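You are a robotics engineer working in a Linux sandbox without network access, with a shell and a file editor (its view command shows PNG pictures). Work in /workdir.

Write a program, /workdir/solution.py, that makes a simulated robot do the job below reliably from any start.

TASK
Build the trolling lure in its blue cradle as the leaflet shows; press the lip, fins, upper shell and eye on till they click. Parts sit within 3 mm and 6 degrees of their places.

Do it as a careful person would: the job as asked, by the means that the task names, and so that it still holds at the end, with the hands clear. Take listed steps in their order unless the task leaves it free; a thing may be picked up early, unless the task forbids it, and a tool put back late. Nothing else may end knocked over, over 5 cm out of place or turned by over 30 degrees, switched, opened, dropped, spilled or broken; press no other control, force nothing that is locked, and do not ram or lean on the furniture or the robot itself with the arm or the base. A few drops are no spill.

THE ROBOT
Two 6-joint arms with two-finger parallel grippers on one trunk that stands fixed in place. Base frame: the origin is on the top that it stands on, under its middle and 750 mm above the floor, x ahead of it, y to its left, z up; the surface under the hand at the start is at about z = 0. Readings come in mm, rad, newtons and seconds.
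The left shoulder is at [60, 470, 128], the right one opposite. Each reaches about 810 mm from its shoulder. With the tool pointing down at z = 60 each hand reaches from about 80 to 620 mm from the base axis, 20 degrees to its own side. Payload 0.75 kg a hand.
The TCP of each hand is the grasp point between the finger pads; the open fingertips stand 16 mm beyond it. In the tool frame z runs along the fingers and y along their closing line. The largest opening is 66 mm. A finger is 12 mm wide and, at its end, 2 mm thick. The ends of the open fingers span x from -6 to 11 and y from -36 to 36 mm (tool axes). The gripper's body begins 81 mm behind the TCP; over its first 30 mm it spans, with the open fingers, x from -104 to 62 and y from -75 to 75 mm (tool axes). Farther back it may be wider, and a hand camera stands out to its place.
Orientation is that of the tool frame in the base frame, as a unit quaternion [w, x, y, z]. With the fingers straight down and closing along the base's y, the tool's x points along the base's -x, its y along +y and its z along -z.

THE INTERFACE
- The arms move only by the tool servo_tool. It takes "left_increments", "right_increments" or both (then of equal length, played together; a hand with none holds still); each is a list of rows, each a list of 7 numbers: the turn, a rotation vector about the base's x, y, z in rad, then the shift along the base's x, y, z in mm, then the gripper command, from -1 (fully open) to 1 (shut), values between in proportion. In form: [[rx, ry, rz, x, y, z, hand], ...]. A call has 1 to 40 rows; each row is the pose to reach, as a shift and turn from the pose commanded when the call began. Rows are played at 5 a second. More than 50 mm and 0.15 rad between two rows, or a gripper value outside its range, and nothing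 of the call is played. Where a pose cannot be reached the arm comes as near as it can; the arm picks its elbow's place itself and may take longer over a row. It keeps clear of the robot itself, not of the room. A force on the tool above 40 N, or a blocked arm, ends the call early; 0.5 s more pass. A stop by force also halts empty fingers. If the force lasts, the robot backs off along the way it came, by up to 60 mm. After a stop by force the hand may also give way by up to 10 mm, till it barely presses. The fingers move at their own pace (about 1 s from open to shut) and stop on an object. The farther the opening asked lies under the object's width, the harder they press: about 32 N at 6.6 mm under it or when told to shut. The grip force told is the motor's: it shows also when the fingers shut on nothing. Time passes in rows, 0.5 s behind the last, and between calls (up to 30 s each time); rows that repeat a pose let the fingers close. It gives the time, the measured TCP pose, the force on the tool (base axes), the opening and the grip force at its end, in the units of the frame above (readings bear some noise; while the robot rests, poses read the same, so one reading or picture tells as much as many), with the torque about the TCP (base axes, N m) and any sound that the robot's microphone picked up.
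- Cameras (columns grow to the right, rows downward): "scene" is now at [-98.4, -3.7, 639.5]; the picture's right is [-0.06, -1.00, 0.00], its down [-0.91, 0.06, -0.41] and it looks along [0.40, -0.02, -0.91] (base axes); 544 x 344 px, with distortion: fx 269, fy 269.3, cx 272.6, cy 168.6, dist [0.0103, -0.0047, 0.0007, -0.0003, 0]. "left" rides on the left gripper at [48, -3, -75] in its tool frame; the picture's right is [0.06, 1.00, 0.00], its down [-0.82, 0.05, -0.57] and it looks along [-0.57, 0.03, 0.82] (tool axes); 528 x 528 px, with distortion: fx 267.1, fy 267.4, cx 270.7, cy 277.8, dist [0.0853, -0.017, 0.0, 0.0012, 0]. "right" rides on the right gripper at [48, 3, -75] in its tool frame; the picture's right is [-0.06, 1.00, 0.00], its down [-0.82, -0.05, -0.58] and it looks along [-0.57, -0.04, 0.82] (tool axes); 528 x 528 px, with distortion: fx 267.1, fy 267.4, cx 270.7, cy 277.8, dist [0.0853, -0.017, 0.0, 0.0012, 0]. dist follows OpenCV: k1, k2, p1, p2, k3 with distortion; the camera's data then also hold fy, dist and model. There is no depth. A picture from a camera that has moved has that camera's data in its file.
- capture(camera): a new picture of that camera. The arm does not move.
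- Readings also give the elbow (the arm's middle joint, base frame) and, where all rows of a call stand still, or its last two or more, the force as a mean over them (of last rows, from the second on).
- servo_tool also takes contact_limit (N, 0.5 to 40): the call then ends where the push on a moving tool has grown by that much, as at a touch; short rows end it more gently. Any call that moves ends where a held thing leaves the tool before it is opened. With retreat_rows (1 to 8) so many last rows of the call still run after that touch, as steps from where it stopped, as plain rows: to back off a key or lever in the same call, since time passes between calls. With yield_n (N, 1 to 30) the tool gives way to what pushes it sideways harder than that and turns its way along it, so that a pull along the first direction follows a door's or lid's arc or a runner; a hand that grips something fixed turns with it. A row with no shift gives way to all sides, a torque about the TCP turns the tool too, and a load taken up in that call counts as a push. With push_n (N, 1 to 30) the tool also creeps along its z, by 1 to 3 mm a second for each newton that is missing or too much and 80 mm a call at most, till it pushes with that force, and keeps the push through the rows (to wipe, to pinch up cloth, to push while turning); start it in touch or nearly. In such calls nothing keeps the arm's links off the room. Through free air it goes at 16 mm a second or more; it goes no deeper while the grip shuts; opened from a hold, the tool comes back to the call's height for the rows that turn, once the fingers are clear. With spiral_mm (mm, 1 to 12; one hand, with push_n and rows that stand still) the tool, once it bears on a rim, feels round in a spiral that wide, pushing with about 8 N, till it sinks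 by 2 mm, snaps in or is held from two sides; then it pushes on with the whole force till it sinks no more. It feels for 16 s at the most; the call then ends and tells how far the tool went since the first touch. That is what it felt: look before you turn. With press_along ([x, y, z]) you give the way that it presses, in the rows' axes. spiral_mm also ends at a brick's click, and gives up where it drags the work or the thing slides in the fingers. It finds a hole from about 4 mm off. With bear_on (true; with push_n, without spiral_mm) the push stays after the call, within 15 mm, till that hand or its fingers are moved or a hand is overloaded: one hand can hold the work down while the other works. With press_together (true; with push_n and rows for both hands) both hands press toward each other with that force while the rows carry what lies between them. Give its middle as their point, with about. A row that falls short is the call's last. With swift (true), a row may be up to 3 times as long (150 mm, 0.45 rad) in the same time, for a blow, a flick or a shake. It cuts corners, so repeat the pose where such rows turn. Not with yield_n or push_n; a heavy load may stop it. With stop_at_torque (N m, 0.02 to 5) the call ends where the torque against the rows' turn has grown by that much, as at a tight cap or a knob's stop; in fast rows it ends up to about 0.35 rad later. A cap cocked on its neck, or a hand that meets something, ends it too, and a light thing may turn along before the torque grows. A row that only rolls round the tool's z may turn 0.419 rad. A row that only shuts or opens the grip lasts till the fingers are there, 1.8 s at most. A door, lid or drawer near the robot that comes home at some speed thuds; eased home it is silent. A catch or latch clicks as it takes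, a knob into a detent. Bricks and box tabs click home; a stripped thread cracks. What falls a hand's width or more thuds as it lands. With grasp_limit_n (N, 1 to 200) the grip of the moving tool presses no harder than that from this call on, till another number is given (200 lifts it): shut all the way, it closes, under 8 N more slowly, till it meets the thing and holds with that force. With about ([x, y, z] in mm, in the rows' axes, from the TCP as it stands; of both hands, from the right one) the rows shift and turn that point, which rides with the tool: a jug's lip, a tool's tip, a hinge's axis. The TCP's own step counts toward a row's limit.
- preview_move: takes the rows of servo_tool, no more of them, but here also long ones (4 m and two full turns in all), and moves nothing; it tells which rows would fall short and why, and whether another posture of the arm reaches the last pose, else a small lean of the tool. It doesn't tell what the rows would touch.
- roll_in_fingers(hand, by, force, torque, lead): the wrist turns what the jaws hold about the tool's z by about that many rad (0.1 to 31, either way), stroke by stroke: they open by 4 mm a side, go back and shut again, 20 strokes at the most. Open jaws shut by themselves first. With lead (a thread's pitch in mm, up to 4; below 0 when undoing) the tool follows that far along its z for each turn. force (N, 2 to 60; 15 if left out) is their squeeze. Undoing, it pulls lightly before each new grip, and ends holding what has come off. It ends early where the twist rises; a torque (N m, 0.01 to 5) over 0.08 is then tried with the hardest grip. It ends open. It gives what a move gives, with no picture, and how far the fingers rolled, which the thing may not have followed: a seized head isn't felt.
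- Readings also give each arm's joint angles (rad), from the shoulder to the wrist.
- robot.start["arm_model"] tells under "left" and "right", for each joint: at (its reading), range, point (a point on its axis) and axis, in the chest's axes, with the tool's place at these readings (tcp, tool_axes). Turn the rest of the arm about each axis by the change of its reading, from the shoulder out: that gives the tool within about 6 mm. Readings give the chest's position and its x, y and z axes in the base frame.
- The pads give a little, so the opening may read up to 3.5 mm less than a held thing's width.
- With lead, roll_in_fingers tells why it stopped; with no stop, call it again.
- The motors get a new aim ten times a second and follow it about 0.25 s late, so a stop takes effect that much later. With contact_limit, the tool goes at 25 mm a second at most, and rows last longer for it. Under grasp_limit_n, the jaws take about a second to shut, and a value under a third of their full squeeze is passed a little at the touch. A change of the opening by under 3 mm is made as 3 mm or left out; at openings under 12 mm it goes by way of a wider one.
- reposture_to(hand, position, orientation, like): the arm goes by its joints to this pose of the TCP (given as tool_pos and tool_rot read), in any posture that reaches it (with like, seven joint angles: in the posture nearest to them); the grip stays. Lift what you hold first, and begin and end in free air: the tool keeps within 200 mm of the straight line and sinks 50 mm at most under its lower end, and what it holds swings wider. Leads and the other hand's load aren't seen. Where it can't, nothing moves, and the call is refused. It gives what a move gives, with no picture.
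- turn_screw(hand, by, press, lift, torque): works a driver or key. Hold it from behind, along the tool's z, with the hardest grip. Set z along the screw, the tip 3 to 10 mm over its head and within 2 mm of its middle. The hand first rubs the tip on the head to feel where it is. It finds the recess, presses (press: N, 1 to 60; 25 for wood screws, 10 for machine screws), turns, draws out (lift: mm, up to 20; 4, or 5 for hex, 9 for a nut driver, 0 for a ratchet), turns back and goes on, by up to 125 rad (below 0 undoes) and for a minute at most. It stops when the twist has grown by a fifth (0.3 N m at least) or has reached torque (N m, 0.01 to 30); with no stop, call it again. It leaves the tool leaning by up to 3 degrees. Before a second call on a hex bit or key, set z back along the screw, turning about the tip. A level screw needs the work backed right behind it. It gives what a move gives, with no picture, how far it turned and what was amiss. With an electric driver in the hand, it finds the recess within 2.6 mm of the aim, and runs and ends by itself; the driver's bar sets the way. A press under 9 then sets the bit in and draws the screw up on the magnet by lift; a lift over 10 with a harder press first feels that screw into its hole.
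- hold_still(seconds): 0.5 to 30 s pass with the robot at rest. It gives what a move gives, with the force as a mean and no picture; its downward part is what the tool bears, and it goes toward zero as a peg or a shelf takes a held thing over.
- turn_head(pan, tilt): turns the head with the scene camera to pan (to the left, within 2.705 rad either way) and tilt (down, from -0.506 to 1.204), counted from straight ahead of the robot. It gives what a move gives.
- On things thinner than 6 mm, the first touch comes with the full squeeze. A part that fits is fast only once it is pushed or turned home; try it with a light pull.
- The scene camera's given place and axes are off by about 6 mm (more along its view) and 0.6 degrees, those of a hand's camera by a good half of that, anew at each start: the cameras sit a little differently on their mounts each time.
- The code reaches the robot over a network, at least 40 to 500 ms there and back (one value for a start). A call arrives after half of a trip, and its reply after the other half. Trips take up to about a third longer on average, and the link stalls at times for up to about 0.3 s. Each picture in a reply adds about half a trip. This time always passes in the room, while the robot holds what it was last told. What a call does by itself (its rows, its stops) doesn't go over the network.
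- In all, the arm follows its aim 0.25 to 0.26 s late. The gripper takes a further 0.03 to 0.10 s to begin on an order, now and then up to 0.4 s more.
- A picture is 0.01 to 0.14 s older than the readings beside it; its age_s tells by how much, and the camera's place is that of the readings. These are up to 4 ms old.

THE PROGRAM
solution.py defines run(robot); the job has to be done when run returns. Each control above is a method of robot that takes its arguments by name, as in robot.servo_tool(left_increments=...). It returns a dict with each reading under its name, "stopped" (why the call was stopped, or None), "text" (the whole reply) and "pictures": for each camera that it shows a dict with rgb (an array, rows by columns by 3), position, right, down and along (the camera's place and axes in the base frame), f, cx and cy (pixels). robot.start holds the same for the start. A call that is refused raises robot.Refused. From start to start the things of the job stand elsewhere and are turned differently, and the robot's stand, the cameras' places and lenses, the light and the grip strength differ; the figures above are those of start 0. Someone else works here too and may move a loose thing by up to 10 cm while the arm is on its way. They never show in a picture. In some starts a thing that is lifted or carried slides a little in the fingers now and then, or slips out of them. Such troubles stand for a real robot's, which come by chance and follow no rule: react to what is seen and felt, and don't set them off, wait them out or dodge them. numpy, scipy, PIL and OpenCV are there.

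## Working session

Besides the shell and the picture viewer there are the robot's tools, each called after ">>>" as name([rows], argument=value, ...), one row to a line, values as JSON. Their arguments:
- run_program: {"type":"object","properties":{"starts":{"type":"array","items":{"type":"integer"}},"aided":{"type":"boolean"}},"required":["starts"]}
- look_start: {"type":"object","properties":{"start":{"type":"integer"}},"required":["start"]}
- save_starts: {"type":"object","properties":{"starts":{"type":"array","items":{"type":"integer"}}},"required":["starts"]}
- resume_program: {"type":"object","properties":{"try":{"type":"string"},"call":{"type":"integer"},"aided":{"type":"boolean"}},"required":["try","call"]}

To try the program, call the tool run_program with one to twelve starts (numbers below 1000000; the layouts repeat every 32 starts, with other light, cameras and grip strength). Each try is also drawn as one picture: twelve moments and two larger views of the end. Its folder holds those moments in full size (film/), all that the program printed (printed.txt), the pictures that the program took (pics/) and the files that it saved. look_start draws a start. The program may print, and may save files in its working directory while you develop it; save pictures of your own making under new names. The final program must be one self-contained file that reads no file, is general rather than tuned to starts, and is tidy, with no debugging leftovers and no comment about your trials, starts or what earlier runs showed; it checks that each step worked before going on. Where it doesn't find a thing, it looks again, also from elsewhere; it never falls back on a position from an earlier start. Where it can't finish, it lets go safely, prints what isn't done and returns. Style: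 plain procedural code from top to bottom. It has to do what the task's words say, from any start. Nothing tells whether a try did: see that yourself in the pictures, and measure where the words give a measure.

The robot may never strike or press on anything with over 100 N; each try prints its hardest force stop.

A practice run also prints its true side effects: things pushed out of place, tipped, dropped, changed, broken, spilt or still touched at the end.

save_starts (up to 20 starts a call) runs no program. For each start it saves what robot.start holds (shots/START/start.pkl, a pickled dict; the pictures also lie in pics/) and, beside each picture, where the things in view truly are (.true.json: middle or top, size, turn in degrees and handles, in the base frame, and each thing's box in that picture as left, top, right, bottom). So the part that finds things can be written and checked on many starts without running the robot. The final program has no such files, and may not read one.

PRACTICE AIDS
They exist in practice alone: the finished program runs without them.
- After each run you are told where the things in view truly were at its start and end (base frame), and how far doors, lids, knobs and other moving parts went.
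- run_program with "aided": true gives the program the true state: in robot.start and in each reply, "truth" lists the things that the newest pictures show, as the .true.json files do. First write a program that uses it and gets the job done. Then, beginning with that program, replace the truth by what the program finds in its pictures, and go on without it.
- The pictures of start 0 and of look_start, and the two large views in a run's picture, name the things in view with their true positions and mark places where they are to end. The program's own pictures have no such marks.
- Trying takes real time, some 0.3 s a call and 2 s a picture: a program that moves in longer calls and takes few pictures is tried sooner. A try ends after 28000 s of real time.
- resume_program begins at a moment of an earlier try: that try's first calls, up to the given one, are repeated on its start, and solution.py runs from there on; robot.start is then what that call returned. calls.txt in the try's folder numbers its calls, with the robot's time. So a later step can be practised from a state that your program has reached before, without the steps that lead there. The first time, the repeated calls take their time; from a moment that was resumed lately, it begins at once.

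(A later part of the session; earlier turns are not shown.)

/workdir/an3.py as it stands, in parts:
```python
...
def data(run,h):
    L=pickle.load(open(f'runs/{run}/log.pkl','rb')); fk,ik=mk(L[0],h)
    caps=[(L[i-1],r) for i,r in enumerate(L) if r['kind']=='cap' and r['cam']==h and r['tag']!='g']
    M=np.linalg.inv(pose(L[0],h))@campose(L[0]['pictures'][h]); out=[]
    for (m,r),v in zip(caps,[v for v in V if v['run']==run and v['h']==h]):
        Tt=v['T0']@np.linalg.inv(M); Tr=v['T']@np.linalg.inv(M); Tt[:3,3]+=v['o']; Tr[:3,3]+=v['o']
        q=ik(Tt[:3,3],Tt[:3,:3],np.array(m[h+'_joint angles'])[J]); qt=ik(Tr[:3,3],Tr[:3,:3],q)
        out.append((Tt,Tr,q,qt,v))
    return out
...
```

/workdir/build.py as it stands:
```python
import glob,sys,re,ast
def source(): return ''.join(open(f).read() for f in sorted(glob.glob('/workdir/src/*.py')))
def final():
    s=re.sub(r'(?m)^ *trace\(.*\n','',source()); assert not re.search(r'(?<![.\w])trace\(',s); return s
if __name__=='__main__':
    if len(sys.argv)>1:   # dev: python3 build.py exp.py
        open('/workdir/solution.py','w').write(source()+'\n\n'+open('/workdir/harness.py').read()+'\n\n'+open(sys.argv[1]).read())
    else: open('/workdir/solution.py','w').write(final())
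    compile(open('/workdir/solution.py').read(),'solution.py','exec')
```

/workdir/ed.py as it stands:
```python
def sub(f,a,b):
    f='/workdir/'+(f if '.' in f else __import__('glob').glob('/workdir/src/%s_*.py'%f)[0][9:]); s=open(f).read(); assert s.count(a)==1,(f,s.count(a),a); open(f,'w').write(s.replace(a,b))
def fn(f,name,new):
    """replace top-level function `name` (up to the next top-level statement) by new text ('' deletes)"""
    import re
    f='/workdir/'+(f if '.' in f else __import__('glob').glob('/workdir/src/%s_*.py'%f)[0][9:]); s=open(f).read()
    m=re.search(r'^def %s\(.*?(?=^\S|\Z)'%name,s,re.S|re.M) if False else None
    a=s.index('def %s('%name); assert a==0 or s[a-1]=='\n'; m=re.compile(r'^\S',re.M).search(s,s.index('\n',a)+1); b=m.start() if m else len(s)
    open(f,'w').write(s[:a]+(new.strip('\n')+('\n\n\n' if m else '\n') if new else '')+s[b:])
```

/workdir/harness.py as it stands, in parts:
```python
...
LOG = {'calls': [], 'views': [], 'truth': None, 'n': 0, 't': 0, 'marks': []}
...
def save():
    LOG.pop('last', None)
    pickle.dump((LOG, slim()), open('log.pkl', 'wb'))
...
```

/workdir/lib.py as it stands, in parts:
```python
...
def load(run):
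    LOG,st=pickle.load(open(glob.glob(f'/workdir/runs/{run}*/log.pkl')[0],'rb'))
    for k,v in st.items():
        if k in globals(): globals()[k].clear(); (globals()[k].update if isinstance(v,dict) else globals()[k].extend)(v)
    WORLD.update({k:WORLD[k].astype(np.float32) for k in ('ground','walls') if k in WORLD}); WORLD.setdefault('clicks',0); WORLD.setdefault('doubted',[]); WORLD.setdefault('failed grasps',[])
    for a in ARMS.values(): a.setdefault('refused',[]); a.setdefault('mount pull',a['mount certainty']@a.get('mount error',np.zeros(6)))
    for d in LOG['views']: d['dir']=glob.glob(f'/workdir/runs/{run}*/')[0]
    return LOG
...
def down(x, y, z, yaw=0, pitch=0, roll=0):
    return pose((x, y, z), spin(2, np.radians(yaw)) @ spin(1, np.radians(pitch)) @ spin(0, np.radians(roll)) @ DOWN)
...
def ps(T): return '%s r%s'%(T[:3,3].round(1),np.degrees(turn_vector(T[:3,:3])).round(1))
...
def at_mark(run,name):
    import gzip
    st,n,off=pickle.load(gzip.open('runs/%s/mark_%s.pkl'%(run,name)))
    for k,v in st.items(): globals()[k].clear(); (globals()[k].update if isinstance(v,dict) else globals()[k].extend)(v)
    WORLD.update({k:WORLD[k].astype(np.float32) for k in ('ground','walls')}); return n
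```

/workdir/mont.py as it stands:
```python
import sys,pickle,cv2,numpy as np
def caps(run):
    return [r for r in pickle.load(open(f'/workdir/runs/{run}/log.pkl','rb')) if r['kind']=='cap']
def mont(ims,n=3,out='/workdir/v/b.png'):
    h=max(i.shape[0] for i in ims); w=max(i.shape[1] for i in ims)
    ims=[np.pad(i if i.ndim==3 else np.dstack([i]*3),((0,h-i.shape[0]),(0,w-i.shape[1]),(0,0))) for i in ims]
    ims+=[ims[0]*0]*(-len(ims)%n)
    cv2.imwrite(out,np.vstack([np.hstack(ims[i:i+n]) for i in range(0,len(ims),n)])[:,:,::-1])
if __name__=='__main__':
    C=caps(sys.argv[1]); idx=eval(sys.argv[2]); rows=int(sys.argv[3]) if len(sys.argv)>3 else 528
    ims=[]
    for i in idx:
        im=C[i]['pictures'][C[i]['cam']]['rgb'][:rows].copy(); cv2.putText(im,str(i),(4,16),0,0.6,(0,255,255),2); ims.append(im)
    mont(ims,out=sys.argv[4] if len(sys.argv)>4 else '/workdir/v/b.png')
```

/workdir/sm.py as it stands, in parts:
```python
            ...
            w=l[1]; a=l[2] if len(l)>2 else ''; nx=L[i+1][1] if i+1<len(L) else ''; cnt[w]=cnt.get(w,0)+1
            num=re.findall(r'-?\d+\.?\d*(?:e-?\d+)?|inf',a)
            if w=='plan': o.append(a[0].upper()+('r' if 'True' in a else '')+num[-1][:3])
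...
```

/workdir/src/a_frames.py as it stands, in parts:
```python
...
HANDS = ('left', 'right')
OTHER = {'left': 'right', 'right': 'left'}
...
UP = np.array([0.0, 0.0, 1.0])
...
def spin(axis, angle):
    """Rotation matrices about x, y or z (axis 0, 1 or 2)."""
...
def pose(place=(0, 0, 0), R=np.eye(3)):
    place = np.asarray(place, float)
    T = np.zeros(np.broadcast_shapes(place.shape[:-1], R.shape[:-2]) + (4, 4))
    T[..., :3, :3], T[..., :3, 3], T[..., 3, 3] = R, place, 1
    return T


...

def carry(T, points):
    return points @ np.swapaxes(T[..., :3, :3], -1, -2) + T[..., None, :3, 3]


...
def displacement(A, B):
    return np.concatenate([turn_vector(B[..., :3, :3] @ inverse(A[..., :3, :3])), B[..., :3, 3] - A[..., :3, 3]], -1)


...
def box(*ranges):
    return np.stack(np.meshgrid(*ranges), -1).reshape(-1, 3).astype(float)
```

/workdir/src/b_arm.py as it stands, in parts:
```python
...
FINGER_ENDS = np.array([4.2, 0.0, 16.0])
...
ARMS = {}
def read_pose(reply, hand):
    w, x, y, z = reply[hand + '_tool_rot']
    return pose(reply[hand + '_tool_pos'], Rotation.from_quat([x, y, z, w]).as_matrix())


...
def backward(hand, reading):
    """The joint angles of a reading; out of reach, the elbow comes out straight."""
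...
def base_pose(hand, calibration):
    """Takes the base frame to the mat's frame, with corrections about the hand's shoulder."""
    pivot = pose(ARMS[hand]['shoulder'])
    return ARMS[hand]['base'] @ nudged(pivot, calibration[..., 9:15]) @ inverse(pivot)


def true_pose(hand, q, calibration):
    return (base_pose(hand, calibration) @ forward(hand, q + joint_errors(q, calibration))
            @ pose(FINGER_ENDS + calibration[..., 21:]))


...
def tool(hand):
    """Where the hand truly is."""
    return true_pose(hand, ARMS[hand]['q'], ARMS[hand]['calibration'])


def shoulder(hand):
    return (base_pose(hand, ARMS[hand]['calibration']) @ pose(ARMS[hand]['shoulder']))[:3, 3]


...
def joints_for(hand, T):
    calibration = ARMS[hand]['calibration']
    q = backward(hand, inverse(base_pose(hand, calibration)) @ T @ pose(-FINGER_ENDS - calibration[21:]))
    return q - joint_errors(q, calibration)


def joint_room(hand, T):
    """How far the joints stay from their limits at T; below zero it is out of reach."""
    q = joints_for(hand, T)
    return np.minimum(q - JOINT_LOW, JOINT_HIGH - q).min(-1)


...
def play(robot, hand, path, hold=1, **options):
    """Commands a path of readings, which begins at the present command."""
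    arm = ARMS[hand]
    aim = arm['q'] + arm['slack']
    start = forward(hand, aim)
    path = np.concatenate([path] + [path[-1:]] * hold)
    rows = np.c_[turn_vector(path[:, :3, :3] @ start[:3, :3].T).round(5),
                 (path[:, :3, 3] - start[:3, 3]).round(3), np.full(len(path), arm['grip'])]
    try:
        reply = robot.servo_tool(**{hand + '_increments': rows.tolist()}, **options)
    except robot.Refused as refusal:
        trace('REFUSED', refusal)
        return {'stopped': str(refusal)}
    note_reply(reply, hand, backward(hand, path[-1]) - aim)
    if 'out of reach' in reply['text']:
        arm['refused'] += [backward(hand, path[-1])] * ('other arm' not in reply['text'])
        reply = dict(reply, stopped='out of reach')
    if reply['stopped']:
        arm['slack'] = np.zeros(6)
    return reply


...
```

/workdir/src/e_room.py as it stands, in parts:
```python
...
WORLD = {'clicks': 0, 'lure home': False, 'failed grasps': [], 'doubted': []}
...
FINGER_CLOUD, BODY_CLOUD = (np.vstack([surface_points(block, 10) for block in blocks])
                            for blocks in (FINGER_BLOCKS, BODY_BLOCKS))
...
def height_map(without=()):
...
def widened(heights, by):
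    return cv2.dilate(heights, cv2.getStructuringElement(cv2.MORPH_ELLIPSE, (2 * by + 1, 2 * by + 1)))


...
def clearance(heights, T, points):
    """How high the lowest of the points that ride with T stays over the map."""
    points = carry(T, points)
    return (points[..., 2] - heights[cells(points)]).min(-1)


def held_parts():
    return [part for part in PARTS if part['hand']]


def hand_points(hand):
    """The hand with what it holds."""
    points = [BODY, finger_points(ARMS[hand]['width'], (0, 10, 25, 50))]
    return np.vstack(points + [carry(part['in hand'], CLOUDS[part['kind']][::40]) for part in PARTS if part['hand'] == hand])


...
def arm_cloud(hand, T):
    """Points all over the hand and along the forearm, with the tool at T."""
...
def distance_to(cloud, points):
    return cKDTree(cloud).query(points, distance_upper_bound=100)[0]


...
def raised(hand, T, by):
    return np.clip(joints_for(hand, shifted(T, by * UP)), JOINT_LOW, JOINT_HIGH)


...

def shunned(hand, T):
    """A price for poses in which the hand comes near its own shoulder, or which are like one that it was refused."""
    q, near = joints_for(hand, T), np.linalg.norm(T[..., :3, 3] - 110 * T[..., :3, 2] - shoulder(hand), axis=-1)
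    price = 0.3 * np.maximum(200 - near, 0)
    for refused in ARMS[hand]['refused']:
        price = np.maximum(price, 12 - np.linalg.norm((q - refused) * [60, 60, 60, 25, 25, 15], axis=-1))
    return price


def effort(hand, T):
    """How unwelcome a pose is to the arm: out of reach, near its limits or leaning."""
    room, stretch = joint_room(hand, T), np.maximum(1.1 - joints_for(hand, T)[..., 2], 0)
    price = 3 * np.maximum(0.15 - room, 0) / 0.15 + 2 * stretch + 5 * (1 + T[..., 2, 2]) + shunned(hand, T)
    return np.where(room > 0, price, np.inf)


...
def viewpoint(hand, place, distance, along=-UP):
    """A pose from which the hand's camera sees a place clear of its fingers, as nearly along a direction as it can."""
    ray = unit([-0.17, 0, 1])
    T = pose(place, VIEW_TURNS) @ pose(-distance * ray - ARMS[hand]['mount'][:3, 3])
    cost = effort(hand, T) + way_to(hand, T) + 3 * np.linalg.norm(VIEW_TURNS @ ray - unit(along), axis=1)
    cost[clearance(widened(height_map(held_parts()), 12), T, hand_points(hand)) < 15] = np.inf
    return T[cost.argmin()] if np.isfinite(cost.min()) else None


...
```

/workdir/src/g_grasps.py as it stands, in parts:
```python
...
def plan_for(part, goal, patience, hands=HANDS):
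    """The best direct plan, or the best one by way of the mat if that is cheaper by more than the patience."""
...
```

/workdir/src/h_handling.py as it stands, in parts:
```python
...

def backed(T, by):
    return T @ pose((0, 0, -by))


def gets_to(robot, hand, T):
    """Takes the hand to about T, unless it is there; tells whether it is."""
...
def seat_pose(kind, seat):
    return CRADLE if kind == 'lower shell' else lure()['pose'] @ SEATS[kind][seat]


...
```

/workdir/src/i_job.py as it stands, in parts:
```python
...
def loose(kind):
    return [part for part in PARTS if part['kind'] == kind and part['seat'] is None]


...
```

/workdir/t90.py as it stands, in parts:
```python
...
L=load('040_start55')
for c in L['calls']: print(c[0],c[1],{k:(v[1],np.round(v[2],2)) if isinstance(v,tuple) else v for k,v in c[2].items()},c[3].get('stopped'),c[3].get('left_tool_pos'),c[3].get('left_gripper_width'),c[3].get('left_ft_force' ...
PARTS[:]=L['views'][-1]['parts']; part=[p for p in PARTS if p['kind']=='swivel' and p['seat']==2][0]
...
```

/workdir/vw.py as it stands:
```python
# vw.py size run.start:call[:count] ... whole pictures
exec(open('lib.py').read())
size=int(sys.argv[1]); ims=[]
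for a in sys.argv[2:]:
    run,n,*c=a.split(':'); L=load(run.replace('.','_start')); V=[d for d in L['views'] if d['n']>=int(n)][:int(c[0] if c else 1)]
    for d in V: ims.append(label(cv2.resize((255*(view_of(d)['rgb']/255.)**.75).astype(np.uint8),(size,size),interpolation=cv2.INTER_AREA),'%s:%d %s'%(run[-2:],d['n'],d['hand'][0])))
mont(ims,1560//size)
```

```bash
cd /workdir; cat > t91.py <<'E'
exec(open('lib.py').read())
import re
rows=[]
for d in sorted(glob.glob('runs/03[0-9]*')+glob.glob('runs/02[3-9]*')+glob.glob('runs/04*')):
    try: LOG,st=pickle.load(open(d+'/log.pkl','rb'))
    except Exception as e: continue
    for n,name,args,rep in LOG['calls']:
        t=rep.get('text','')
        if 'out of reach' in t:
            h=[v[0] for k,v in args.items() if k.endswith('increments')][0]; h={'l':'left','r':'right'}[h]
            line=[l for l in t.split('\n') if 'out of reach' in l][0]
            rows.append((d[5:],n,h,line,rep[h+'_tool_pos'],rep[h+'_tool_rot'],rep[h+'_joint angles'],rep[OTHER[h]+'_tool_pos']))
pickle.dump(rows,open('refusals.pkl','wb'))
from collections import Counter
print(len(rows))
for k,v in Counter(re.sub(r'-?\d+\.?\d*','#',r[3])[:260] for r in rows).most_common(12): print(v,k)
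print(Counter(r[0] for r in rows))
E
python3 t91.py
```

```text
199
107 left hand out of reach, approached as far as the arm can: row # (row #: the arm would meet the robot's body; short by # mm and # rad)
49 right hand out of reach, approached as far as the arm can: row # (row #: the arm would meet the robot's body; short by # mm and # rad)
19 right hand out of reach, approached as far as the arm can: row # (row #: the arm would meet the other arm; short by # mm and # rad)
14 left hand out of reach, approached as far as the arm can: row # (row #: the arm would meet the other arm; short by # mm and # rad)
7 right hand out of reach, approached as far as the arm can: row # (row #: the arm is stretched; short by # mm and # rad)
1 left hand out of reach, approached as far as the arm can: row # (row #: the arm is stretched; short by # mm and # rad)
1 right hand out of reach, approached as far as the arm can: row # (row #: joint # at its end (# is at the shoulder); short by # mm and # rad)
1 right hand out of reach, approached as far as the arm can: row # (row #: the arm can't take that pose from this posture; short by # mm and # rad)
Counter({'038_start28': 55, '023_start32': 33, '023_start41': 20, '035_start39': 20, '037_start20': 16, '034_start39': 14, '034_start41': 9, '024_start41': 7, '037_start26': 5, '023_start33': 4, '023_start34': 4, '023_start43': 3, '037_start22': 3, '023_start36': 1, '023_start40': 1, '024_start39': 1, '033_start46': 1, '038_start55': 1, '040_start55': 1})
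```

```bash
cd /workdir; cat > t92.py <<'E'
exec(open('lib.py').read())
import re
rows=pickle.load(open('refusals.pkl','rb'))
LOG=load('038_start28'); print(ARMS['left']['shoulder'],ARMS['left']['links'])
last=None
for d,n,h,line,p,r,q,o in rows:
    if "robot's body" not in line: continue
    T=pose(p,Rotation.from_quat([*r[1:],r[0]]).as_matrix())
    key=(d,h,tuple((np.array(p)/25).round()))
    if key==last: continue
    last=key
    m=re.findall(r'-?\d+\.?\d*',line)
    print(d,n,h[0],np.array(p).round(),'z',T[:3,2].round(2),'x',T[:3,0].round(2),'q',np.array(q).round(2)[[0,1,3,4,5,6]],m[-2:])
E
python3 t92.py | cut -c1-190
```

```text
[ 60.  470.1 127.9] [305.89 299.98 199.81]
023_start32 677 r [ 38. -66. 243.] z [ 0.24 -0.02 -0.97] x [ 0.55 -0.82  0.16] q [ 1.74  0.2   1.29 -0.24  1.72 -0.46] ['8.0', '0.175']
023_start33 309 l [107. 350.  77.] z [-0.06  0.61 -0.79] x [-0.62  0.6   0.51] q [ 1.34 -0.12  2.41 -0.09  1.5   0.49] ['4.0', '0.052']
023_start33 915 l [188. 384.  84.] z [-0.1   0.19 -0.98] x [-0.08  0.98  0.2 ] q [ 0.7  -0.42  2.5  -0.09  1.26 -0.74] ['8.0', '0.07']
023_start34 823 l [64. 38. 96.] z [-0.   -0.25 -0.97] x [ 0.45 -0.87  0.22] q [ 1.56  0.17  1.82  0.    0.9  -2.69] ['13.0', '0.017']
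023_start34 941 l [121. 347.  74.] z [-0.41  0.27 -0.87] x [-0.53  0.71  0.46] q [ 0.89 -0.23  2.46  0.15  1.4  -0.07] ['4.0', '0.035']
023_start34 950 l [64. 40. 97.] z [ 0.   -0.24 -0.97] x [ 0.46 -0.86  0.21] q [ 1.56  0.17  1.83 -0.    0.9  -2.67] ['4.0', '0.017']
023_start36 821 r [ 245. -370.   49.] z [ 0.11  0.56 -0.82] x [-0.23  0.82  0.52] q [-0.07 -0.34  2.72  0.83  0.86  0.72] ['5.0', '0.0']
023_start41 294 l [218. 387.  22.] z [-0.02 -0.31 -0.95] x [-0.09 -0.95  0.31] q [ 0.12 -0.33  2.72  0.46  0.79  1.27] ['3.0', '0.0']
023_start41 299 l [216. 388.  22.] z [-0.03 -0.31 -0.95] x [-0.09 -0.95  0.31] q [ 0.12 -0.33  2.72  0.46  0.79  1.27] ['5.0', '0.0']
023_start41 324 l [215. 378.  23.] z [ 0.   -0.31 -0.95] x [ 0.04  0.95 -0.31] q [ 0.19 -0.36  2.74  0.45  0.75 -1.76] ['5.0', '0.0']
023_start43 825 l [160.   5. 106.] z [ 0.6  -0.33 -0.73] x [0.74 0.57 0.35] q [ 1.62  0.28  1.82 -0.91  0.9  -0.46] ['10.0', '0.07']
024_start41 302 l [231. 413.  41.] z [-0.16 -0.73 -0.66] x [ 0.17  0.64 -0.75] q [-0.42  0.01  2.57  0.7   1.24 -2.71] ['16.0', '0.0']
033_start46 669 l [139. 338.  80.] z [-0.67  0.21 -0.72] x [-0.72  0.1   0.69] q [ 0.69 -0.01  2.34  0.26  1.55  0.4 ] ['8.0', '0.035']
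034_start41 247 l [226. 405.  41.] z [-0.14 -0.63 -0.77] x [ 0.2   0.74 -0.64] q [-0.3  -0.12  2.62  0.66  1.14 -2.57] ['8.0', '0.0']
034_start41 275 l [216. 385.  19.] z [-0.05 -0.31 -0.95] x [-0.06 -0.95  0.31] q [ 0.14 -0.3   2.71  0.45  0.8   1.31] ['5.0', '0.0']
037_start20 1115 r [184. 119.  76.] z [ 0.8   0.24 -0.54] x [-0.51 -0.2  -0.84] q [ 1.64  0.82  1.11 -1.07  1.19  1.72] ['9.0', '0.0']
037_start20 1201 l [159. 116.  71.] z [ 0.62  0.3  -0.73] x [0.66 0.31 0.69] q [ 1.63  0.38  1.78 -0.65  1.44 -0.82] ['11.0', '0.0']
037_start22 181 l [ 50.  82. 241.] z [ 0.27  0.12 -0.95] x [0.56 0.78 0.26] q [ 1.72  0.2   1.29 -0.26  1.81 -0.53] ['6.0', '0.052']
038_start28 274 l [213. 356.  40.] z [-0.15 -0.63 -0.76] x [-0.19 -0.73  0.65] q [-0.07 -0.18  2.69  0.8   1.05  0.68] ['5.0', '0.0']
038_start28 275 l [212. 356.  40.] z [-0.15 -0.63 -0.76] x [-0.2  -0.73  0.65] q [-0.07 -0.18  2.69  0.8   1.04  0.68] ['4.0', '0.0']
038_start28 276 l [213. 355.  40.] z [-0.15 -0.63 -0.76] x [-0.2  -0.74  0.65] q [-0.06 -0.18  2.69  0.8   1.04  0.68] ['4.0', '0.0']
038_start28 277 l [212. 355.  40.] z [-0.15 -0.63 -0.76] x [-0.2  -0.74  0.65] q [-0.06 -0.18  2.69  0.8   1.04  0.68] ['4.0', '0.0']
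038_start28 318 l [217. 351.  57.] z [-0.13 -0.77 -0.62] x [ 0.16  0.6  -0.78] q [-0.19 -0.12  2.69  0.91  1.19 -2.62] ['20.0', '0.017']
038_start28 339 l [207. 353.  44.] z [-0.12 -0.65 -0.75] x [-0.17 -0.74  0.66] q [-0.07 -0.23  2.72  0.83  1.04  0.7 ] ['8.0', '0.0']
038_start28 368 l [206. 334.  23.] z [-0.07 -0.33 -0.94] x [-0.21 -0.92  0.34] q [ 0.41 -0.29  2.69  0.52  0.73  1.37] ['5.0', '0.0']
038_start28 386 l [208. 352.  45.] z [-0.12 -0.65 -0.75] x [-0.18 -0.73  0.66] q [-0.06 -0.23  2.72  0.83  1.05  0.7 ] ['9.0', '0.0']
038_start28 407 l [216. 352.  58.] z [-0.13 -0.78 -0.62] x [ 0.15  0.6  -0.79] q [-0.2  -0.13  2.69  0.91  1.2  -2.62] ['3.0', '0.0']
038_start28 431 l [208. 332.  31.] z [-0.09 -0.49 -0.86] x [ 0.18  0.84 -0.5 ] q [ 0.24 -0.27  2.71  0.75  0.83 -2.1 ] ['4.0', '0.0']
038_start28 454 l [210. 352.  45.] z [-0.12 -0.64 -0.75] x [-0.19 -0.73  0.66] q [-0.06 -0.22  2.71  0.83  1.05  0.7 ] ['8.0', '0.0']
038_start28 475 l [216. 353.  58.] z [-0.13 -0.78 -0.62] x [ 0.16  0.6  -0.79] q [-0.21 -0.12  2.69  0.91  1.2  -2.63] ['4.0', '0.0']
038_start55 325 l [175. 389.  69.] z [-0.43  0.08 -0.9 ] x [-0.9  -0.04  0.43] q [ 0.45 -0.23  2.47  0.12  1.35  0.41] ['8.0', '0.087']
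040_start55 743 r [ 66. -44. 250.] z [ 0.3   0.16 -0.94] x [ 0.94 -0.24  0.26] q [ 1.71  0.13  1.37 -0.33  1.52 -1.22] ['4.0', '0.07']
```

```bash
cd /workdir; python3 sm.py 038_start28 brass | cut -c1-2500; python3 sm.py 038_start74 ball | cut -c1-1200
```

```text
28 222 brass 0: L0.2 w9.5@243 mm h1.4 s.39
28 267 brass 1: L10. w20.4@279 Lr41. w20.4@302 Lr26. w20.4@323 Lr26. w20.4@344 Lr41. w20.4@370 Lr41. w20.4@391 Lr41. w20.4@412 Lr41. w20.4@434 Lr26. w20.4@459 Lr41. w20.4@480 Lr41. w9.4@503 {down [ 0.1 3.7 -1.9] r[ 0.3 -0.5 -0.5] [-1.3 } L5.1 w9.5@534 mmm h0.7 s.51
74 332 ball 0: L0.1 w10.2@348 mmm h3.9 s.78
74 381 ball 1: L0.7 w10.2@400 mm h3.5 s.58
74 425 ball 2: L32. w10.2@440 <stoppedinrow7(> <stoppedinrow4(> <stoppedinrow3(> <stoppedinrow4(> <stoppedinrow3(> {down [0.3 1.2 0.8] r[ 0.3 -0.2 0.1] [ 0.1 -0.} L0.4 w10.2@485 m h4.4 s.86
```

```bash
cd /workdir; grep -n "BODY_BLOCKS\|FINGER_BLOCKS" src/*.py | head; sed -n '/^FINGER_BLOCKS/,/^$/p' src/c_sight.py; cat > t93.py <<'E'
exec(open('lib.py').read())
import re
rows=pickle.load(open('refusals.pkl','rb'))
LOG=load('038_start28')
def feats(h,p,r):
    T=pose(p,Rotation.from_quat([*r[1:],r[0]]).as_matrix()); q=backward(h,T); arm=ARMS[h]
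    TT=T@pose(FINGER_ENDS); B=carry(TT,BODY_CLOUD); sh=arm['shoulder']
    elbow=sh+arm['links'][0]*(spin(2,q[0])@spin(1,q[1]))[:,2]; wrist=T[:3,3]-arm['links'][2]*T[:3,2]
    fore=np.linspace(elbow,wrist,30); neck=np.linspace(wrist,T[:3,3]-100*T[:3,2],10)
    d=np.linalg.norm((B-sh)[:,:2],axis=1); d3=np.linalg.norm(B-sh,axis=1)
    return [d.min(),B[d.argmin(),2],d3.min(),np.linalg.norm(wrist-sh),np.linalg.norm(neck-sh,axis=1).min(), np.linalg.norm(B[:,:2],axis=1).min(),np.linalg.norm(fore[:,:2],axis=1).min(),np.linalg.norm(neck[:,:2],axis=1).min()]
last=None
print('body-shoulderaxis z body-shoulder wrist-sh neck-sh | body-axis fore-axis neck-axis')
for d,n,h,line,p,r,q,o in rows:
    if "robot's body" not in line: continue
    key=(d,h,tuple((np.array(p)/25).round()))
    if key==last: continue
    last=key; print(d,n,np.round(feats(h,p,r)))
F=[]
for d in sorted(glob.glob('runs/03[0478]*')):
    L,st=pickle.load(open(d+'/log.pkl','rb'))
    for n,name,args,rep in L['calls'][::2]:
        if name=='servo_tool' and 'out of reach' not in rep['text']:
            h={'l':'left','r':'right'}[[v[0] for k,v in args.items() if k.endswith('increments')][0]]
            F.append(feats(h,rep[h+'_tool_pos'],rep[h+'_tool_rot']))
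F=np.array(F); np.save('accepted.npy',F)
print(len(F)); print(np.percentile(F,[0,.1,.3,1,3,10],axis=0).round())
E
python3 t93.py
```

```text
src/c_sight.py:221:    for block in hand_blocks(width, [FINGER_BLOCKS[0], box((-28, 20), (6, 85), (-53, -80))])[:4]:
src/c_sight.py:226:FINGER_BLOCKS = [np.vstack([box((-5.3, 5.5), (0, 1), 0), box((-24, 16.5), (5, 24), -53)]),
src/c_sight.py:228:BODY_BLOCKS = [box((-35, 30), (-75, 75), (-97, -130)), box((-108, -35), (-52, 52), (-97, -135)),
src/c_sight.py:232:def hand_blocks(width, finger=FINGER_BLOCKS):
src/c_sight.py:233:    return [(block + [0, width / 2, 0]) * [1, side, 1] for block in finger for side in (1, -1)] + BODY_BLOCKS
src/e_room.py:30:                            for blocks in (FINGER_BLOCKS, BODY_BLOCKS))
FINGER_BLOCKS = [np.vstack([box((-5.3, 5.5), (0, 1), 0), box((-24, 16.5), (5, 24), -53)]),
                 box((-28, 20), (6, 40), (-53, -97))]
BODY_BLOCKS = [box((-35, 30), (-75, 75), (-97, -130)), box((-108, -35), (-52, 52), (-97, -135)),
               box((30, 62), (-25, 25), (-82, -120)), box((-45, 45), (-45, 45), (-130, -220))]

body-shoulderaxis z body-shoulder wrist-sh neck-sh | body-axis fore-axis neck-axis
023_start32 677 [339. 331. 392. 517. 461.   4.  62.  62.]
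023_start33 309 [119. 165. 125. 271. 191. 210. 256. 256.]
023_start33 915 [ 99. 189. 110. 245. 182. 299. 403. 403.]
023_start34 823 [291. 183. 296. 416. 412.   9. 108.  89.]
023_start34 941 [108. 166. 114. 257. 184. 276. 357. 357.]
023_start34 950 [289. 185. 294. 416. 410.  10. 108.  90.]
023_start36 821 [103. 125. 104. 184. 175. 411. 467. 485.]
023_start41 294 [ 89. 120.  89. 184. 167. 401. 474. 473.]
023_start41 299 [ 88. 120.  89. 184. 166. 400. 474. 473.]
023_start41 324 [ 85. 120.  85. 180. 165. 345. 473. 462.]
023_start43 825 [335. 245. 355. 418. 418.   6.  82.  82.]
024_start41 302 [106. 116. 106. 226. 189. 454. 509. 546.]
033_start46 669 [144. 168. 149. 290. 212. 295. 402. 378.]
034_start41 247 [100. 121. 101. 214. 181. 426. 483. 526.]
034_start41 275 [ 91. 120.  91. 187. 170. 399. 474. 471.]
037_start20 1115 [484. 112. 485. 544. 544.  19.  29.  74.]
037_start20 1201 [304. 151. 305. 424. 387.  25.  66.  66.]
037_start22 181 [331. 327. 386. 517. 453.   3.  57.  57.]
038_start28 274 [100. 129. 100. 194. 175. 407. 475. 477.]
038_start28 275 [ 99. 129.  99. 193. 175. 406. 475. 477.]
038_start28 276 [100. 130. 100. 193. 175. 406. 475. 476.]
038_start28 277 [100. 129. 100. 193. 175. 405. 475. 476.]
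038_start28 318 [ 99. 131. 100. 194. 175. 395. 482. 486.]
038_start28 339 [ 91. 120.  91. 183. 166. 401. 472. 471.]
038_start28 368 [102. 119. 102. 192. 181. 351. 455. 424.]
038_start28 386 [ 93. 120.  93. 185. 167. 401. 472. 471.]
038_start28 407 [ 98. 128.  98. 193. 173. 396. 481. 487.]
038_start28 431 [ 99. 111. 100. 187. 177. 329. 471. 439.]
038_start28 454 [ 95. 127.  95. 187. 170. 402. 473. 472.]
038_start28 475 [ 98. 132.  98. 193. 173. 397. 481. 487.]
038_start55 325 [113. 176. 118. 254. 185. 357. 450. 439.]
040_start55 743 [328. 349. 383. 504. 464.   2.  76.  70.]
19362
[[ 78.  31.  80. 183. 166.  14.  29.  64.]
 [ 83.  66.  89. 195. 176.  18.  62.  86.]
 [ 95.  75. 100. 210. 193.  22.  88.  98.]
 [123.  88. 127. 238. 204.  32. 111. 111.]
 [145. 108. 150. 261. 228.  50. 125. 128.]
 [185. 129. 215. 317. 288.  68. 144. 146.]]
```

```bash
cd /workdir; cat > t94.py <<'E'
exec(open('lib.py').read())
LOG=load('038_start74')
for n,name,args,rep in LOG['calls']:
    if 427<=n<=456 and name=='servo_tool':
        k=[v for k,v in args.items() if k.endswith('increments')][0]; h={'l':'left','r':'right'}[k[0]]
        T=true_pose(h,backward(h,read_pose(rep,h)),ARMS[h]['calibration'])
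        print(n,k[0],k[1],np.round(k[2],1)[3:6],T[:3,3].round(),'z',T[:3,2].round(2),'x',T[:3,0].round(2),np.round(rep[h+'_ft_force']),(rep['stopped'] or '')[:30])
W=WORLD['walls']
for y in range(120,330,20): print(y,[int(W[x+450,y+700]) for x in range(160,400,20)])
E
python3 t94.py; ls runs/038_start74 | head -20; python3 vw.py 420 038.74:427:6
```

```text
427 l 31 [333.8 176.4 -14.1] [284. 208. 194.] z [ 0.37 -0.63 -0.69] x [-0.36  0.59 -0.73] [ 5. -2.  0.] 
428 l 9 [  -3.7   -1.8 -164.3] [282. 210.  47.] z [ 0.38 -0.67 -0.64] x [-0.33  0.55 -0.77] [ 1. -0.  2.] 
430 l 5 [44.9 -0.4 15.3] [323. 209.  58.] z [ 0.38 -0.66 -0.65] x [-0.34  0.56 -0.76] [-4.  2.  0.] 
432 l 5 [  4.9  -9.2 -34.5] [329. 203.  24.] z [ 0.38 -0.66 -0.65] x [-0.33  0.56 -0.76] [-3.  1.  2.] 
434 l 5 [ 5.1 -7.8 -6.3] [335. 197.  17.] z [ 0.38 -0.66 -0.65] x [-0.33  0.56 -0.76] [-4.  2.  2.] 
435 l 4 [-4.2 -0.3  4.4] [333. 195.  17.] z [ 0.38 -0.66 -0.65] x [-0.33  0.56 -0.76] [ 4. -0.  0.] 
436 l 6 [ 5.8 -5.6 -9.5] [337. 190.  12.] z [ 0.38 -0.66 -0.65] x [-0.33  0.56 -0.76] [-5.  3.  2.] 
437 l 4 [ 1.9 -3.6 -3. ] [339. 186.   8.] z [ 0.38 -0.66 -0.65] x [-0.33  0.56 -0.76] [-3.  2.  2.] 
438 l 3 [ 1.  -2.1 -1.9] [339. 184.   6.] z [ 0.38 -0.66 -0.65] x [-0.33  0.56 -0.76] [-4.  2.  1.] 
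439 l 4 [0. 0. 0.] [340. 184.   7.] z [ 0.38 -0.66 -0.65] x [-0.33  0.56 -0.76] [-4.  2.  1.] 
440 l 10 [ 4.5 -1.  41.1] [341. 184.  25.] z [ 0.38 -0.66 -0.65] x [-0.34  0.56 -0.76] [-1. -0. -2.] 
441 l 10 [  2.4   5.8 201.9] [329. 173.  68.] z [ 0.22 -0.65 -0.73] x [-0.52  0.56 -0.65] [ 1. -1.  0.] stopped in row 7 (left hand): 
442 l 6 [ 0.  -0.   0.2] [328. 173.  68.] z [ 0.21 -0.65 -0.73] x [-0.52  0.56 -0.64] [-0. -0. -1.] 
443 l 8 [ 2.3 -1.  22.6] [328. 173.  72.] z [ 0.2  -0.64 -0.74] x [-0.53  0.57 -0.63] [-1. -1. -4.] 
444 l 9 [  1.7   3.9 155.3] [321. 170.  90.] z [ 0.13 -0.64 -0.75] x [-0.54  0.59 -0.6 ] [-11.   4.   2.] stopped in row 4 (left hand): 
445 l 6 [-3.1 -1.4  0.7] [322. 169.  89.] z [ 0.14 -0.64 -0.76] x [-0.54  0.59 -0.6 ] [1. 0. 0.] 
446 l 8 [ 2.6 -0.3 21. ] [319. 170.  92.] z [ 0.12 -0.64 -0.76] x [-0.54  0.6  -0.59] [-0. -1. -3.] 
447 l 8 [ -0.5   3.6 132.2] [316. 168. 104.] z [ 0.09 -0.63 -0.77] x [-0.53  0.62 -0.57] [-9.  4.  6.] stopped in row 3 (left hand): 
448 l 6 [-0.9 -2.2  8. ] [316. 167. 105.] z [ 0.09 -0.64 -0.77] x [-0.53  0.62 -0.58] [ 2. -1.  0.] 
449 l 7 [ 1.1 -0.1 15.3] [315. 167. 108.] z [ 0.08 -0.63 -0.77] x [-0.53  0.63 -0.57] [ 0. -2. -3.] 
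450 l 7 [  0.6   3.  117.2] [311. 163. 131.] z [ 0.05 -0.62 -0.78] x [-0.52  0.65 -0.55] [-1. -0.  4.] stopped in row 4 (left hand): 
451 l 6 [ 0.6 -1.4  6.9] [311. 163. 131.] z [ 0.05 -0.63 -0.78] x [-0.52  0.65 -0.55] [0. 0. 0.] 
452 l 7 [-0.7  0.7 16.1] [309. 164. 139.] z [ 0.03 -0.62 -0.78] x [-0.52  0.66 -0.54] [-3.  1. -2.] 
453 l 6 [ 0.4  2.1 87.6] [308. 161. 159.] z [ 0.02 -0.62 -0.78] x [-0.51  0.67 -0.54] [ 3. -1.  2.] stopped in row 3 (left hand): 
454 l 6 [ 2.8  0.5 66.3] [307. 160. 223.] z [ 0.02 -0.62 -0.79] x [-0.52  0.67 -0.53] [-12.   3.  -5.] 
455 l 15 [-184.5   -5.4   13.1] [123. 159. 223.] z [-0.01  0.03 -1.  ] x [-1.    0.01  0.01] [ 3. -3.  0.] 
456 l 10 [  -3.5   -1.6 -201.3] [114. 160.  37.] z [ 0.    0.01 -1.  ] x [-1. -0. -0.] [ 1. -1.  3.] 
120 [0, 0, 20, 58, 96, 134, 172, 210, 248, 270, 270, 270]
140 [0, 0, 20, 58, 96, 134, 172, 210, 248, 270, 270, 270]
160 [0, 0, 20, 58, 96, 134, 172, 210, 248, 270, 270, 270]
180 [0, 0, 0, 0, 0, 0, 0, 0, 0, 0, 0, 0]
200 [0, 0, 0, 0, 0, 0, 0, 0, 0, 0, 0, 0]
220 [0, 0, 0, 0, 0, 0, 0, 0, 0, 0, 0, 0]
240 [0, 0, 0, 0, 0, 0, 0, 0, 0, 0, 0, 0]
260 [0, 0, 0, 0, 0, 0, 0, 0, 0, 0, 0, 0]
280 [0, 0, 0, 0, 0, 0, 0, 0, 0, 0, 0, 0]
300 [0, 0, 0, 0, 0, 0, 0, 0, 0, 0, 0, 0]
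320 [0, 0, 0, 0, 0, 0, 0, 0, 0, 0, 0, 0]
calls.txt
film
film.png
log.pkl
mark_back fin0.pkl
mark_ball0.pkl
mark_ball1.pkl
mark_ball2.pkl
mark_belly fin0.pkl
mark_brass0.pkl
mark_brass1.pkl
mark_eye0.pkl
mark_lead0.pkl
mark_lead1.pkl
mark_lip0.pkl
mark_lower shell0.pkl
mark_swivel0.pkl
mark_swivel1.pkl
mark_swivel2.pkl
mark_tail fin0.pkl
```

View /workdir/v/b.png

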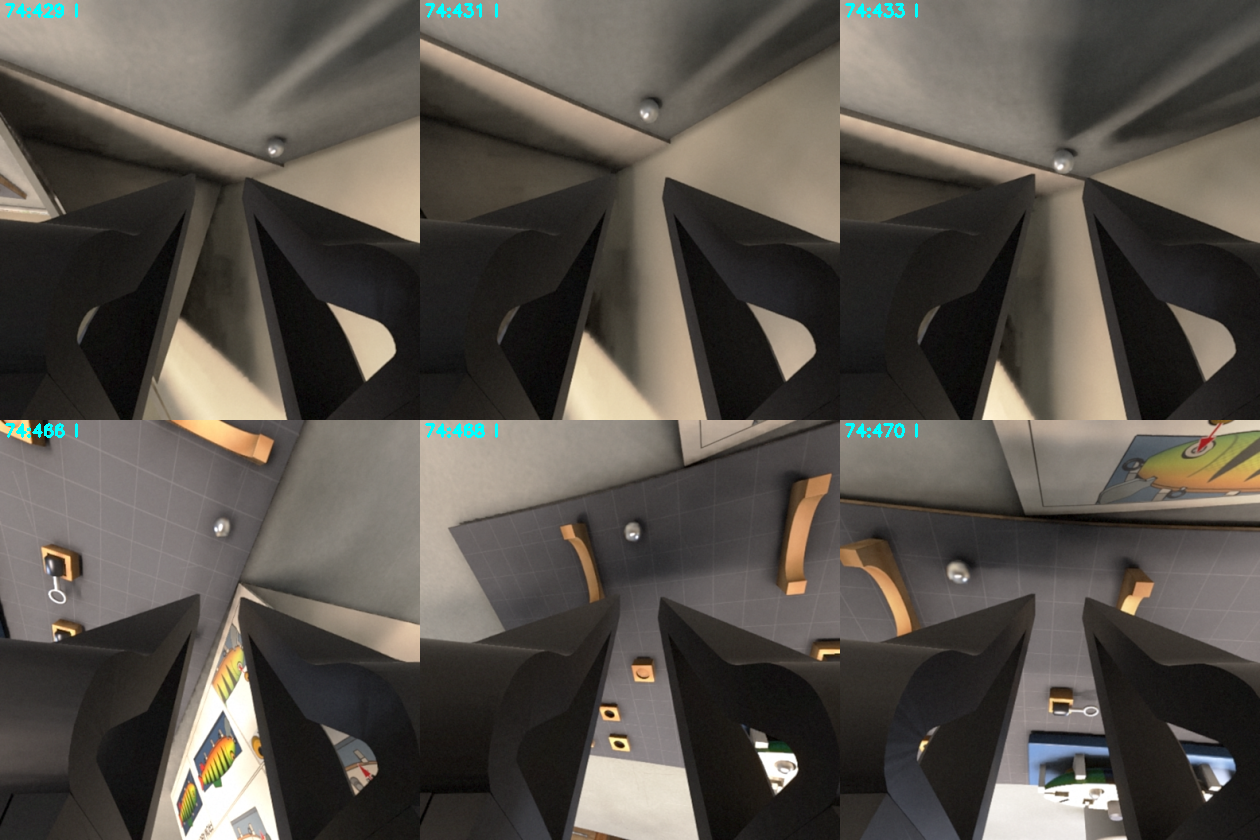

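```bash
cd /workdir; cat ed.py; cat > e86.py <<'E'
exec(open('ed.py').read())
fn('e','route','''def off_the_walls(hand, T, walls):
    """T, or a pose farther back along the tool from which the hand can rise well clear of the walls."""
    back = backed(T, np.arange(0, 161, 40))
    clear = (clearance(walls, back, hand_points(hand)) > 0) & (joint_room(hand, back) > 0)
    return back[clear.argmax()]


def route(hand, T, start=None):
    """Joint angles by which the hand gets to T over all that stands between, and the room that the other arm leaves."""
    heights, points = widened(height_map(held_parts()), 12), hand_points(hand)
    walls, start = cv2.dilate(WORLD['walls'], np.ones((41, 41))), tool(hand) if start is None else start
    free = [off_the_walls(hand, end, walls) for end in (start, T)]
    for ends, level in [((start, T), 0)] + [(free, level) for level in np.arange(0, 240, 15)]:
        tops = [raised(hand, end, max(level - end[2, 3], 0)) for end in ends]
        way = true_pose(hand, np.linspace(*tops, 60), ARMS[hand]['calibration'])
        off_ends = np.minimum(*[np.linalg.norm(displacement(way, way[k]) * ([100] * 3 + [1] * 3), axis=1) for k in (0, -1)])
        if (clearance(heights, way, points) > np.minimum(8 + off_ends / 3, 22)).all():
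            break
    other = arm_cloud(OTHER[hand], tool(OTHER[hand]))
    room = distance_to(other, np.vstack([arm_cloud(hand, on) for on in [*way[2::4], T]])).min()
    stops = [raised(hand, end, 0) for end in (start, ends[0])] + tops + [raised(hand, end, 0) for end in (ends[1], T)]
    return [q for before, q in zip(stops, stops[1:]) if not np.allclose(q, before)], room
''')
fn('e','shunned','''def shunned(hand, T):
    """A price for poses in which the arm nears its own shoulder or the camera's post, or like one that it was refused."""
    q, neck = joints_for(hand, T), carry(T, box(0, 0, (-116, -166, -216)))
    near = np.linalg.norm(neck - shoulder(hand), axis=-1).min(-1)
    forearm = neck[..., 2:, :] + np.arange(0, 0.4, 0.08)[:, None] * (shoulder(hand) - neck[..., 2:, :])
    post = np.linalg.norm((forearm - base_pose(hand, ARMS[hand]['calibration'])[:3, 3])[..., :2], axis=-1).min(-1)
    price = 0.2 * (np.maximum(215 - near, 0) + np.maximum(90 - post, 0)) + 30 * ((near < 192) | (post < 70))
    for refused in ARMS[hand]['refused']:
        price += np.maximum(12 - np.linalg.norm((q - refused) * [60, 60, 60, 25, 25, 15], axis=-1), 0) / 2
    return price
''')
sub('e',"""    cost[clearance(widened(height_map(held_parts()), 12), T, hand_points(hand)) < 15] = np.inf
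    return T[cost.argmin()]""","""    cost += 3 * (np.linalg.norm(((T - tool(hand)) @ ARMS[hand]['mount'])[:, :3, 3], axis=1) < 45)
    cost[clearance(widened(height_map(held_parts()), 12), T, hand_points(hand)) < 15] = np.inf
    return T[cost.argmin()]""")
sub('e','''"""A pose from which the hand's camera sees a place clear of its fingers, as nearly along a direction as it can."""''','''"""A new pose from which the hand's camera sees a place clear of its fingers, as nearly along a direction as it can."""''')
sub('h','''def backed(T, by):
    return T @ pose((0, 0, -by))


''','')
sub('a','''def carry(T, points):''','''def backed(T, by):
    return T @ pose(-np.multiply.outer(by, UP))


def carry(T, points):''')
E
python3 e86.py; cat > t95.py <<'E'
exec(open('lib.py').read())
n=at_mark('038_start28','brass1')
for p in loose('brass'):
    t=time.time(); pl=plan_for(p,seat_pose('brass',1),9); T=pl['tool']
    print(ps(p['pose']),pl['hand'],pl['price'],T[:3,3].round(),T[:3,2].round(2),pl['rest'] is not None,shunned(pl['hand'],T),joints_for(pl['hand'],T),time.time()-t)
LOG=load('038_start74'); at_mark('038_start74','ball2')
rep=[c for c in LOG['calls'] if c[0]==440][0][3]
for h in HANDS: ARMS[h]['q']=backward(h,read_pose(rep,h)); ARMS[h]['width']=rep[h+'_gripper_width']
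t=time.time(); stops,room=route('left',down(114,160,37)); print(time.time()-t,room)
for q in stops: T=true_pose('left',q,ARMS['left']['calibration']); print(T[:3,3].round(),T[:3,2].round(2))
E
python3 t95.py
```

```text
def sub(f,a,b):
    f='/workdir/'+(f if '.' in f else __import__('glob').glob('/workdir/src/%s_*.py'%f)[0][9:]); s=open(f).read(); assert s.count(a)==1,(f,s.count(a),a); open(f,'w').write(s.replace(a,b))
def fn(f,name,new):
    """replace top-level function `name` (up to the next top-level statement) by new text ('' deletes)"""
    import re
    f='/workdir/'+(f if '.' in f else __import__('glob').glob('/workdir/src/%s_*.py'%f)[0][9:]); s=open(f).read()
    m=re.search(r'^def %s\(.*?(?=^\S|\Z)'%name,s,re.S|re.M) if False else None
    a=s.index('def %s('%name); assert a==0 or s[a-1]=='\n'; m=re.compile(r'^\S',re.M).search(s,s.index('\n',a)+1); b=m.start() if m else len(s)
    open(f,'w').write(s[:a]+(new.strip('\n')+('\n\n\n' if m else '\n') if new else '')+s[b:])
[-62.8 320.1   5.4] r[-61.1  74.7  62.8] left 26.993476527971747 [-62. 323.   3.] [-0.02  0.   -1.  ] True 0.44337245617019794 [-0.76  0.01  2.36 -0.    0.8  -2.07] 1.1993496417999268
0.06580567359924316 inf
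[311. 236.  77.] [ 0.38 -0.66 -0.65]
[311. 236. 165.] [ 0.38 -0.66 -0.65]
[114. 160. 165.] [ 0. -0. -1.]
[114. 160.  37.] [ 0. -0. -1.]
```

```bash
cd /workdir; cat exp_res.py; cat exp2.py; python3 build.py exp_res.py
```

```text
import traceback
def report(kind, seat):
    part = [p for p in PARTS if p['kind'] == kind and p['seat'] == seat]
    if not part or not LOG['truth']: return
    t, s = true_at(kind, middle(kind, part[0]['pose'])), true_at('lower shell', np.zeros(3))
    trace('TRUE', t and (t['centre'].round(1), t['yaw'], t['tilt']), s and (s['centre'].round(1), s['yaw'], s['tilt']))
def steps(robot, first=('lower shell', 0), last=None):
    todo = [(kind, seat) for kind in ORDER for seat in range(len(SEATS.get(kind, [0])))]
    for kind, seat in todo[todo.index(first):todo.index(last) + 1 if last else None]:
        LOG['tag'] = (kind, seat); trace('=====', kind, seat); mark('%s%d' % (kind, seat))
        try:
            if kind == 'upper shell' and not all_inside(robot):
                print('RECHECK', open_steps()[:-2], end='; ')
                for st in open_steps()[:-2]: assemble(robot, *st); report(*st)
            ok = assemble(robot, kind, seat); report(kind, seat)
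        except Exception as e:
            ok = False; open('errors.txt', 'a').write(traceback.format_exc()); print('EXC', repr(e)[:60], end='; ')
            for p in held_parts(): p['hand'] = None
        if not ok: print(kind, 'FAILED', end='; ')
        save()
        if not ok and kind == 'lower shell': return
    for h in HANDS: park(robot, h)
def experiment(robot):
    restore_at(robot, '038_start55', 736); LOG['tag']=('swivel',2); WORLD['doubted']=[]; WORLD['failed grasps']=[]
    trace('=====','swivel',2)
    part=[p for p in PARTS if p['kind']=='swivel' and p['seat']==2][0]
    views=[look(robot,h) for h in HANDS]; report('swivel',2)
    print(in_seat(robot,part,views)); report('swivel',2)
import traceback
def report(kind, seat):
    part = [p for p in PARTS if p['kind'] == kind and p['seat'] == seat]
    if not part or not LOG['truth']: return
    t, s = true_at(kind, middle(kind, part[0]['pose'])), true_at('lower shell', np.zeros(3))
    trace('TRUE', t and (t['centre'].round(1), t['yaw'], t['tilt']), s and (s['centre'].round(1), s['yaw'], s['tilt']))
def steps(robot, first=('lower shell', 0), last=None):
    todo = [(kind, seat) for kind in ORDER for seat in range(len(SEATS.get(kind, [0])))]
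    for kind, seat in todo[todo.index(first):todo.index(last) + 1 if last else None]:
        LOG['tag'] = (kind, seat); trace('=====', kind, seat); mark('%s%d' % (kind, seat))
        try:
            if kind == 'upper shell' and not all_inside(robot):
                print('RECHECK', open_steps()[:-2], end='; ')
                for st in open_steps()[:-2]: assemble(robot, *st); report(*st)
            ok = assemble(robot, kind, seat); report(kind, seat)
        except Exception as e:
            ok = False; open('errors.txt', 'a').write(traceback.format_exc()); print('EXC', repr(e)[:60], end='; ')
            for p in held_parts(): p['hand'] = None
        if not ok: print(kind, 'FAILED', end='; ')
        save()
        if not ok and kind == 'lower shell': return
    for h in HANDS: park(robot, h)
_assemble = assemble
def assemble(robot, kind, seat):
    LOG['tag'] = (kind, seat); trace('=====', kind, seat); mark('%s%d' % (kind, seat))
    ok = _assemble(robot, kind, seat); report(kind, seat); save()
    if not ok: print(kind, 'FAILED', end='; ')
    return ok
def experiment(robot):
    LOG['tag'] = 'survey'
    _run(robot)
```

>>> resume_program(try="038_start55", call=736, aided=true)

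```text
start 55: the program ran to its end; ended at 1310 s after 36 calls; force stops 0; side effects: none; picture: runs/041_start55/film.png
truly, at the start (base frame, mm): lower lure shell middle [318.0, 179.0, 24.0], turned -90.0 degrees; lead ballast weight middle [329.0, 347.0, 21.0], turned -56.0 degrees; lead ballast weight middle [119.0, 349.0, 21.0], turned 55.0 degrees; brass ballast weight middle [93.0, 196.0, 20.0], turned -59.0 degrees; brass ballast weight middle [113.0, 253.0, 20.0], turned 131.0 degrees; rattle ball middle [244.0, 240.0, 16.0], turned 44.0 degrees; rattle ball middle [395.0, 185.0, 6.0], turned 80.0 degrees; hook swivel middle [240.0, 138.0, 23.0], turned -90.0 degrees; hook swivel middle [240.0, 76.0, 23.0], turned -90.0 degrees; hook swivel middle [240.0, 14.0, 23.0], turned -90.0 degrees; diving lip middle [235.0, -160.0, 26.0], turned -50.0 degrees; tail fin middle [74.0, -205.0, 12.0], turned -34.0 degrees; back fin middle [306.0, -255.0, 12.0], turned -23.0 degrees; belly fin middle [72.0, -100.0, 11.0], turned -88.0 degrees; upper lure shell middle [318.0, -90.0, 30.0], turned -90.0 degrees; lure eye middle [242.0, -219.0, 17.0], turned -7.0 degrees
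truly, at the end (base frame, mm): lower lure shell middle [146.0, 51.0, 34.0], turned -90.0 degrees; lead ballast weight middle [136.0, 92.0, 44.0], turned -120.0 degrees; lead ballast weight middle [136.0, 68.0, 44.0], turned -150.0 degrees; brass ballast weight middle [137.0, 44.0, 44.0], turned -58.0 degrees; brass ballast weight middle [139.0, 22.0, 44.0], turned 124.0 degrees; rattle ball middle [156.0, 84.0, 44.0], turned 110.0 degrees; rattle ball middle [156.0, 112.0, 44.0], turned 74.0 degrees; rattle ball middle [156.0, 60.0, 44.0], turned -147.0 degrees; hook swivel middle [123.0, 116.0, 44.0], turned -179.0 degrees; hook swivel middle [129.0, -1.0, 44.0], turned -177.0 degrees; hook swivel middle [148.0, 154.0, 44.0], turned 91.0 degrees; diving lip middle [235.0, -160.0, 26.0], turned -50.0 degrees; tail fin middle [74.0, -205.0, 12.0], turned -34.0 degrees; belly fin middle [72.0, -100.0, 11.0], turned -88.0 degrees; upper lure shell middle [318.0, -90.0, 30.0], turned -90.0 degrees; lure cradle middle [146.0, 53.0, 26.0], turned -90.0 degrees
True
calls 772 pics 6 sim t 1309 real 55 cpu 5
```

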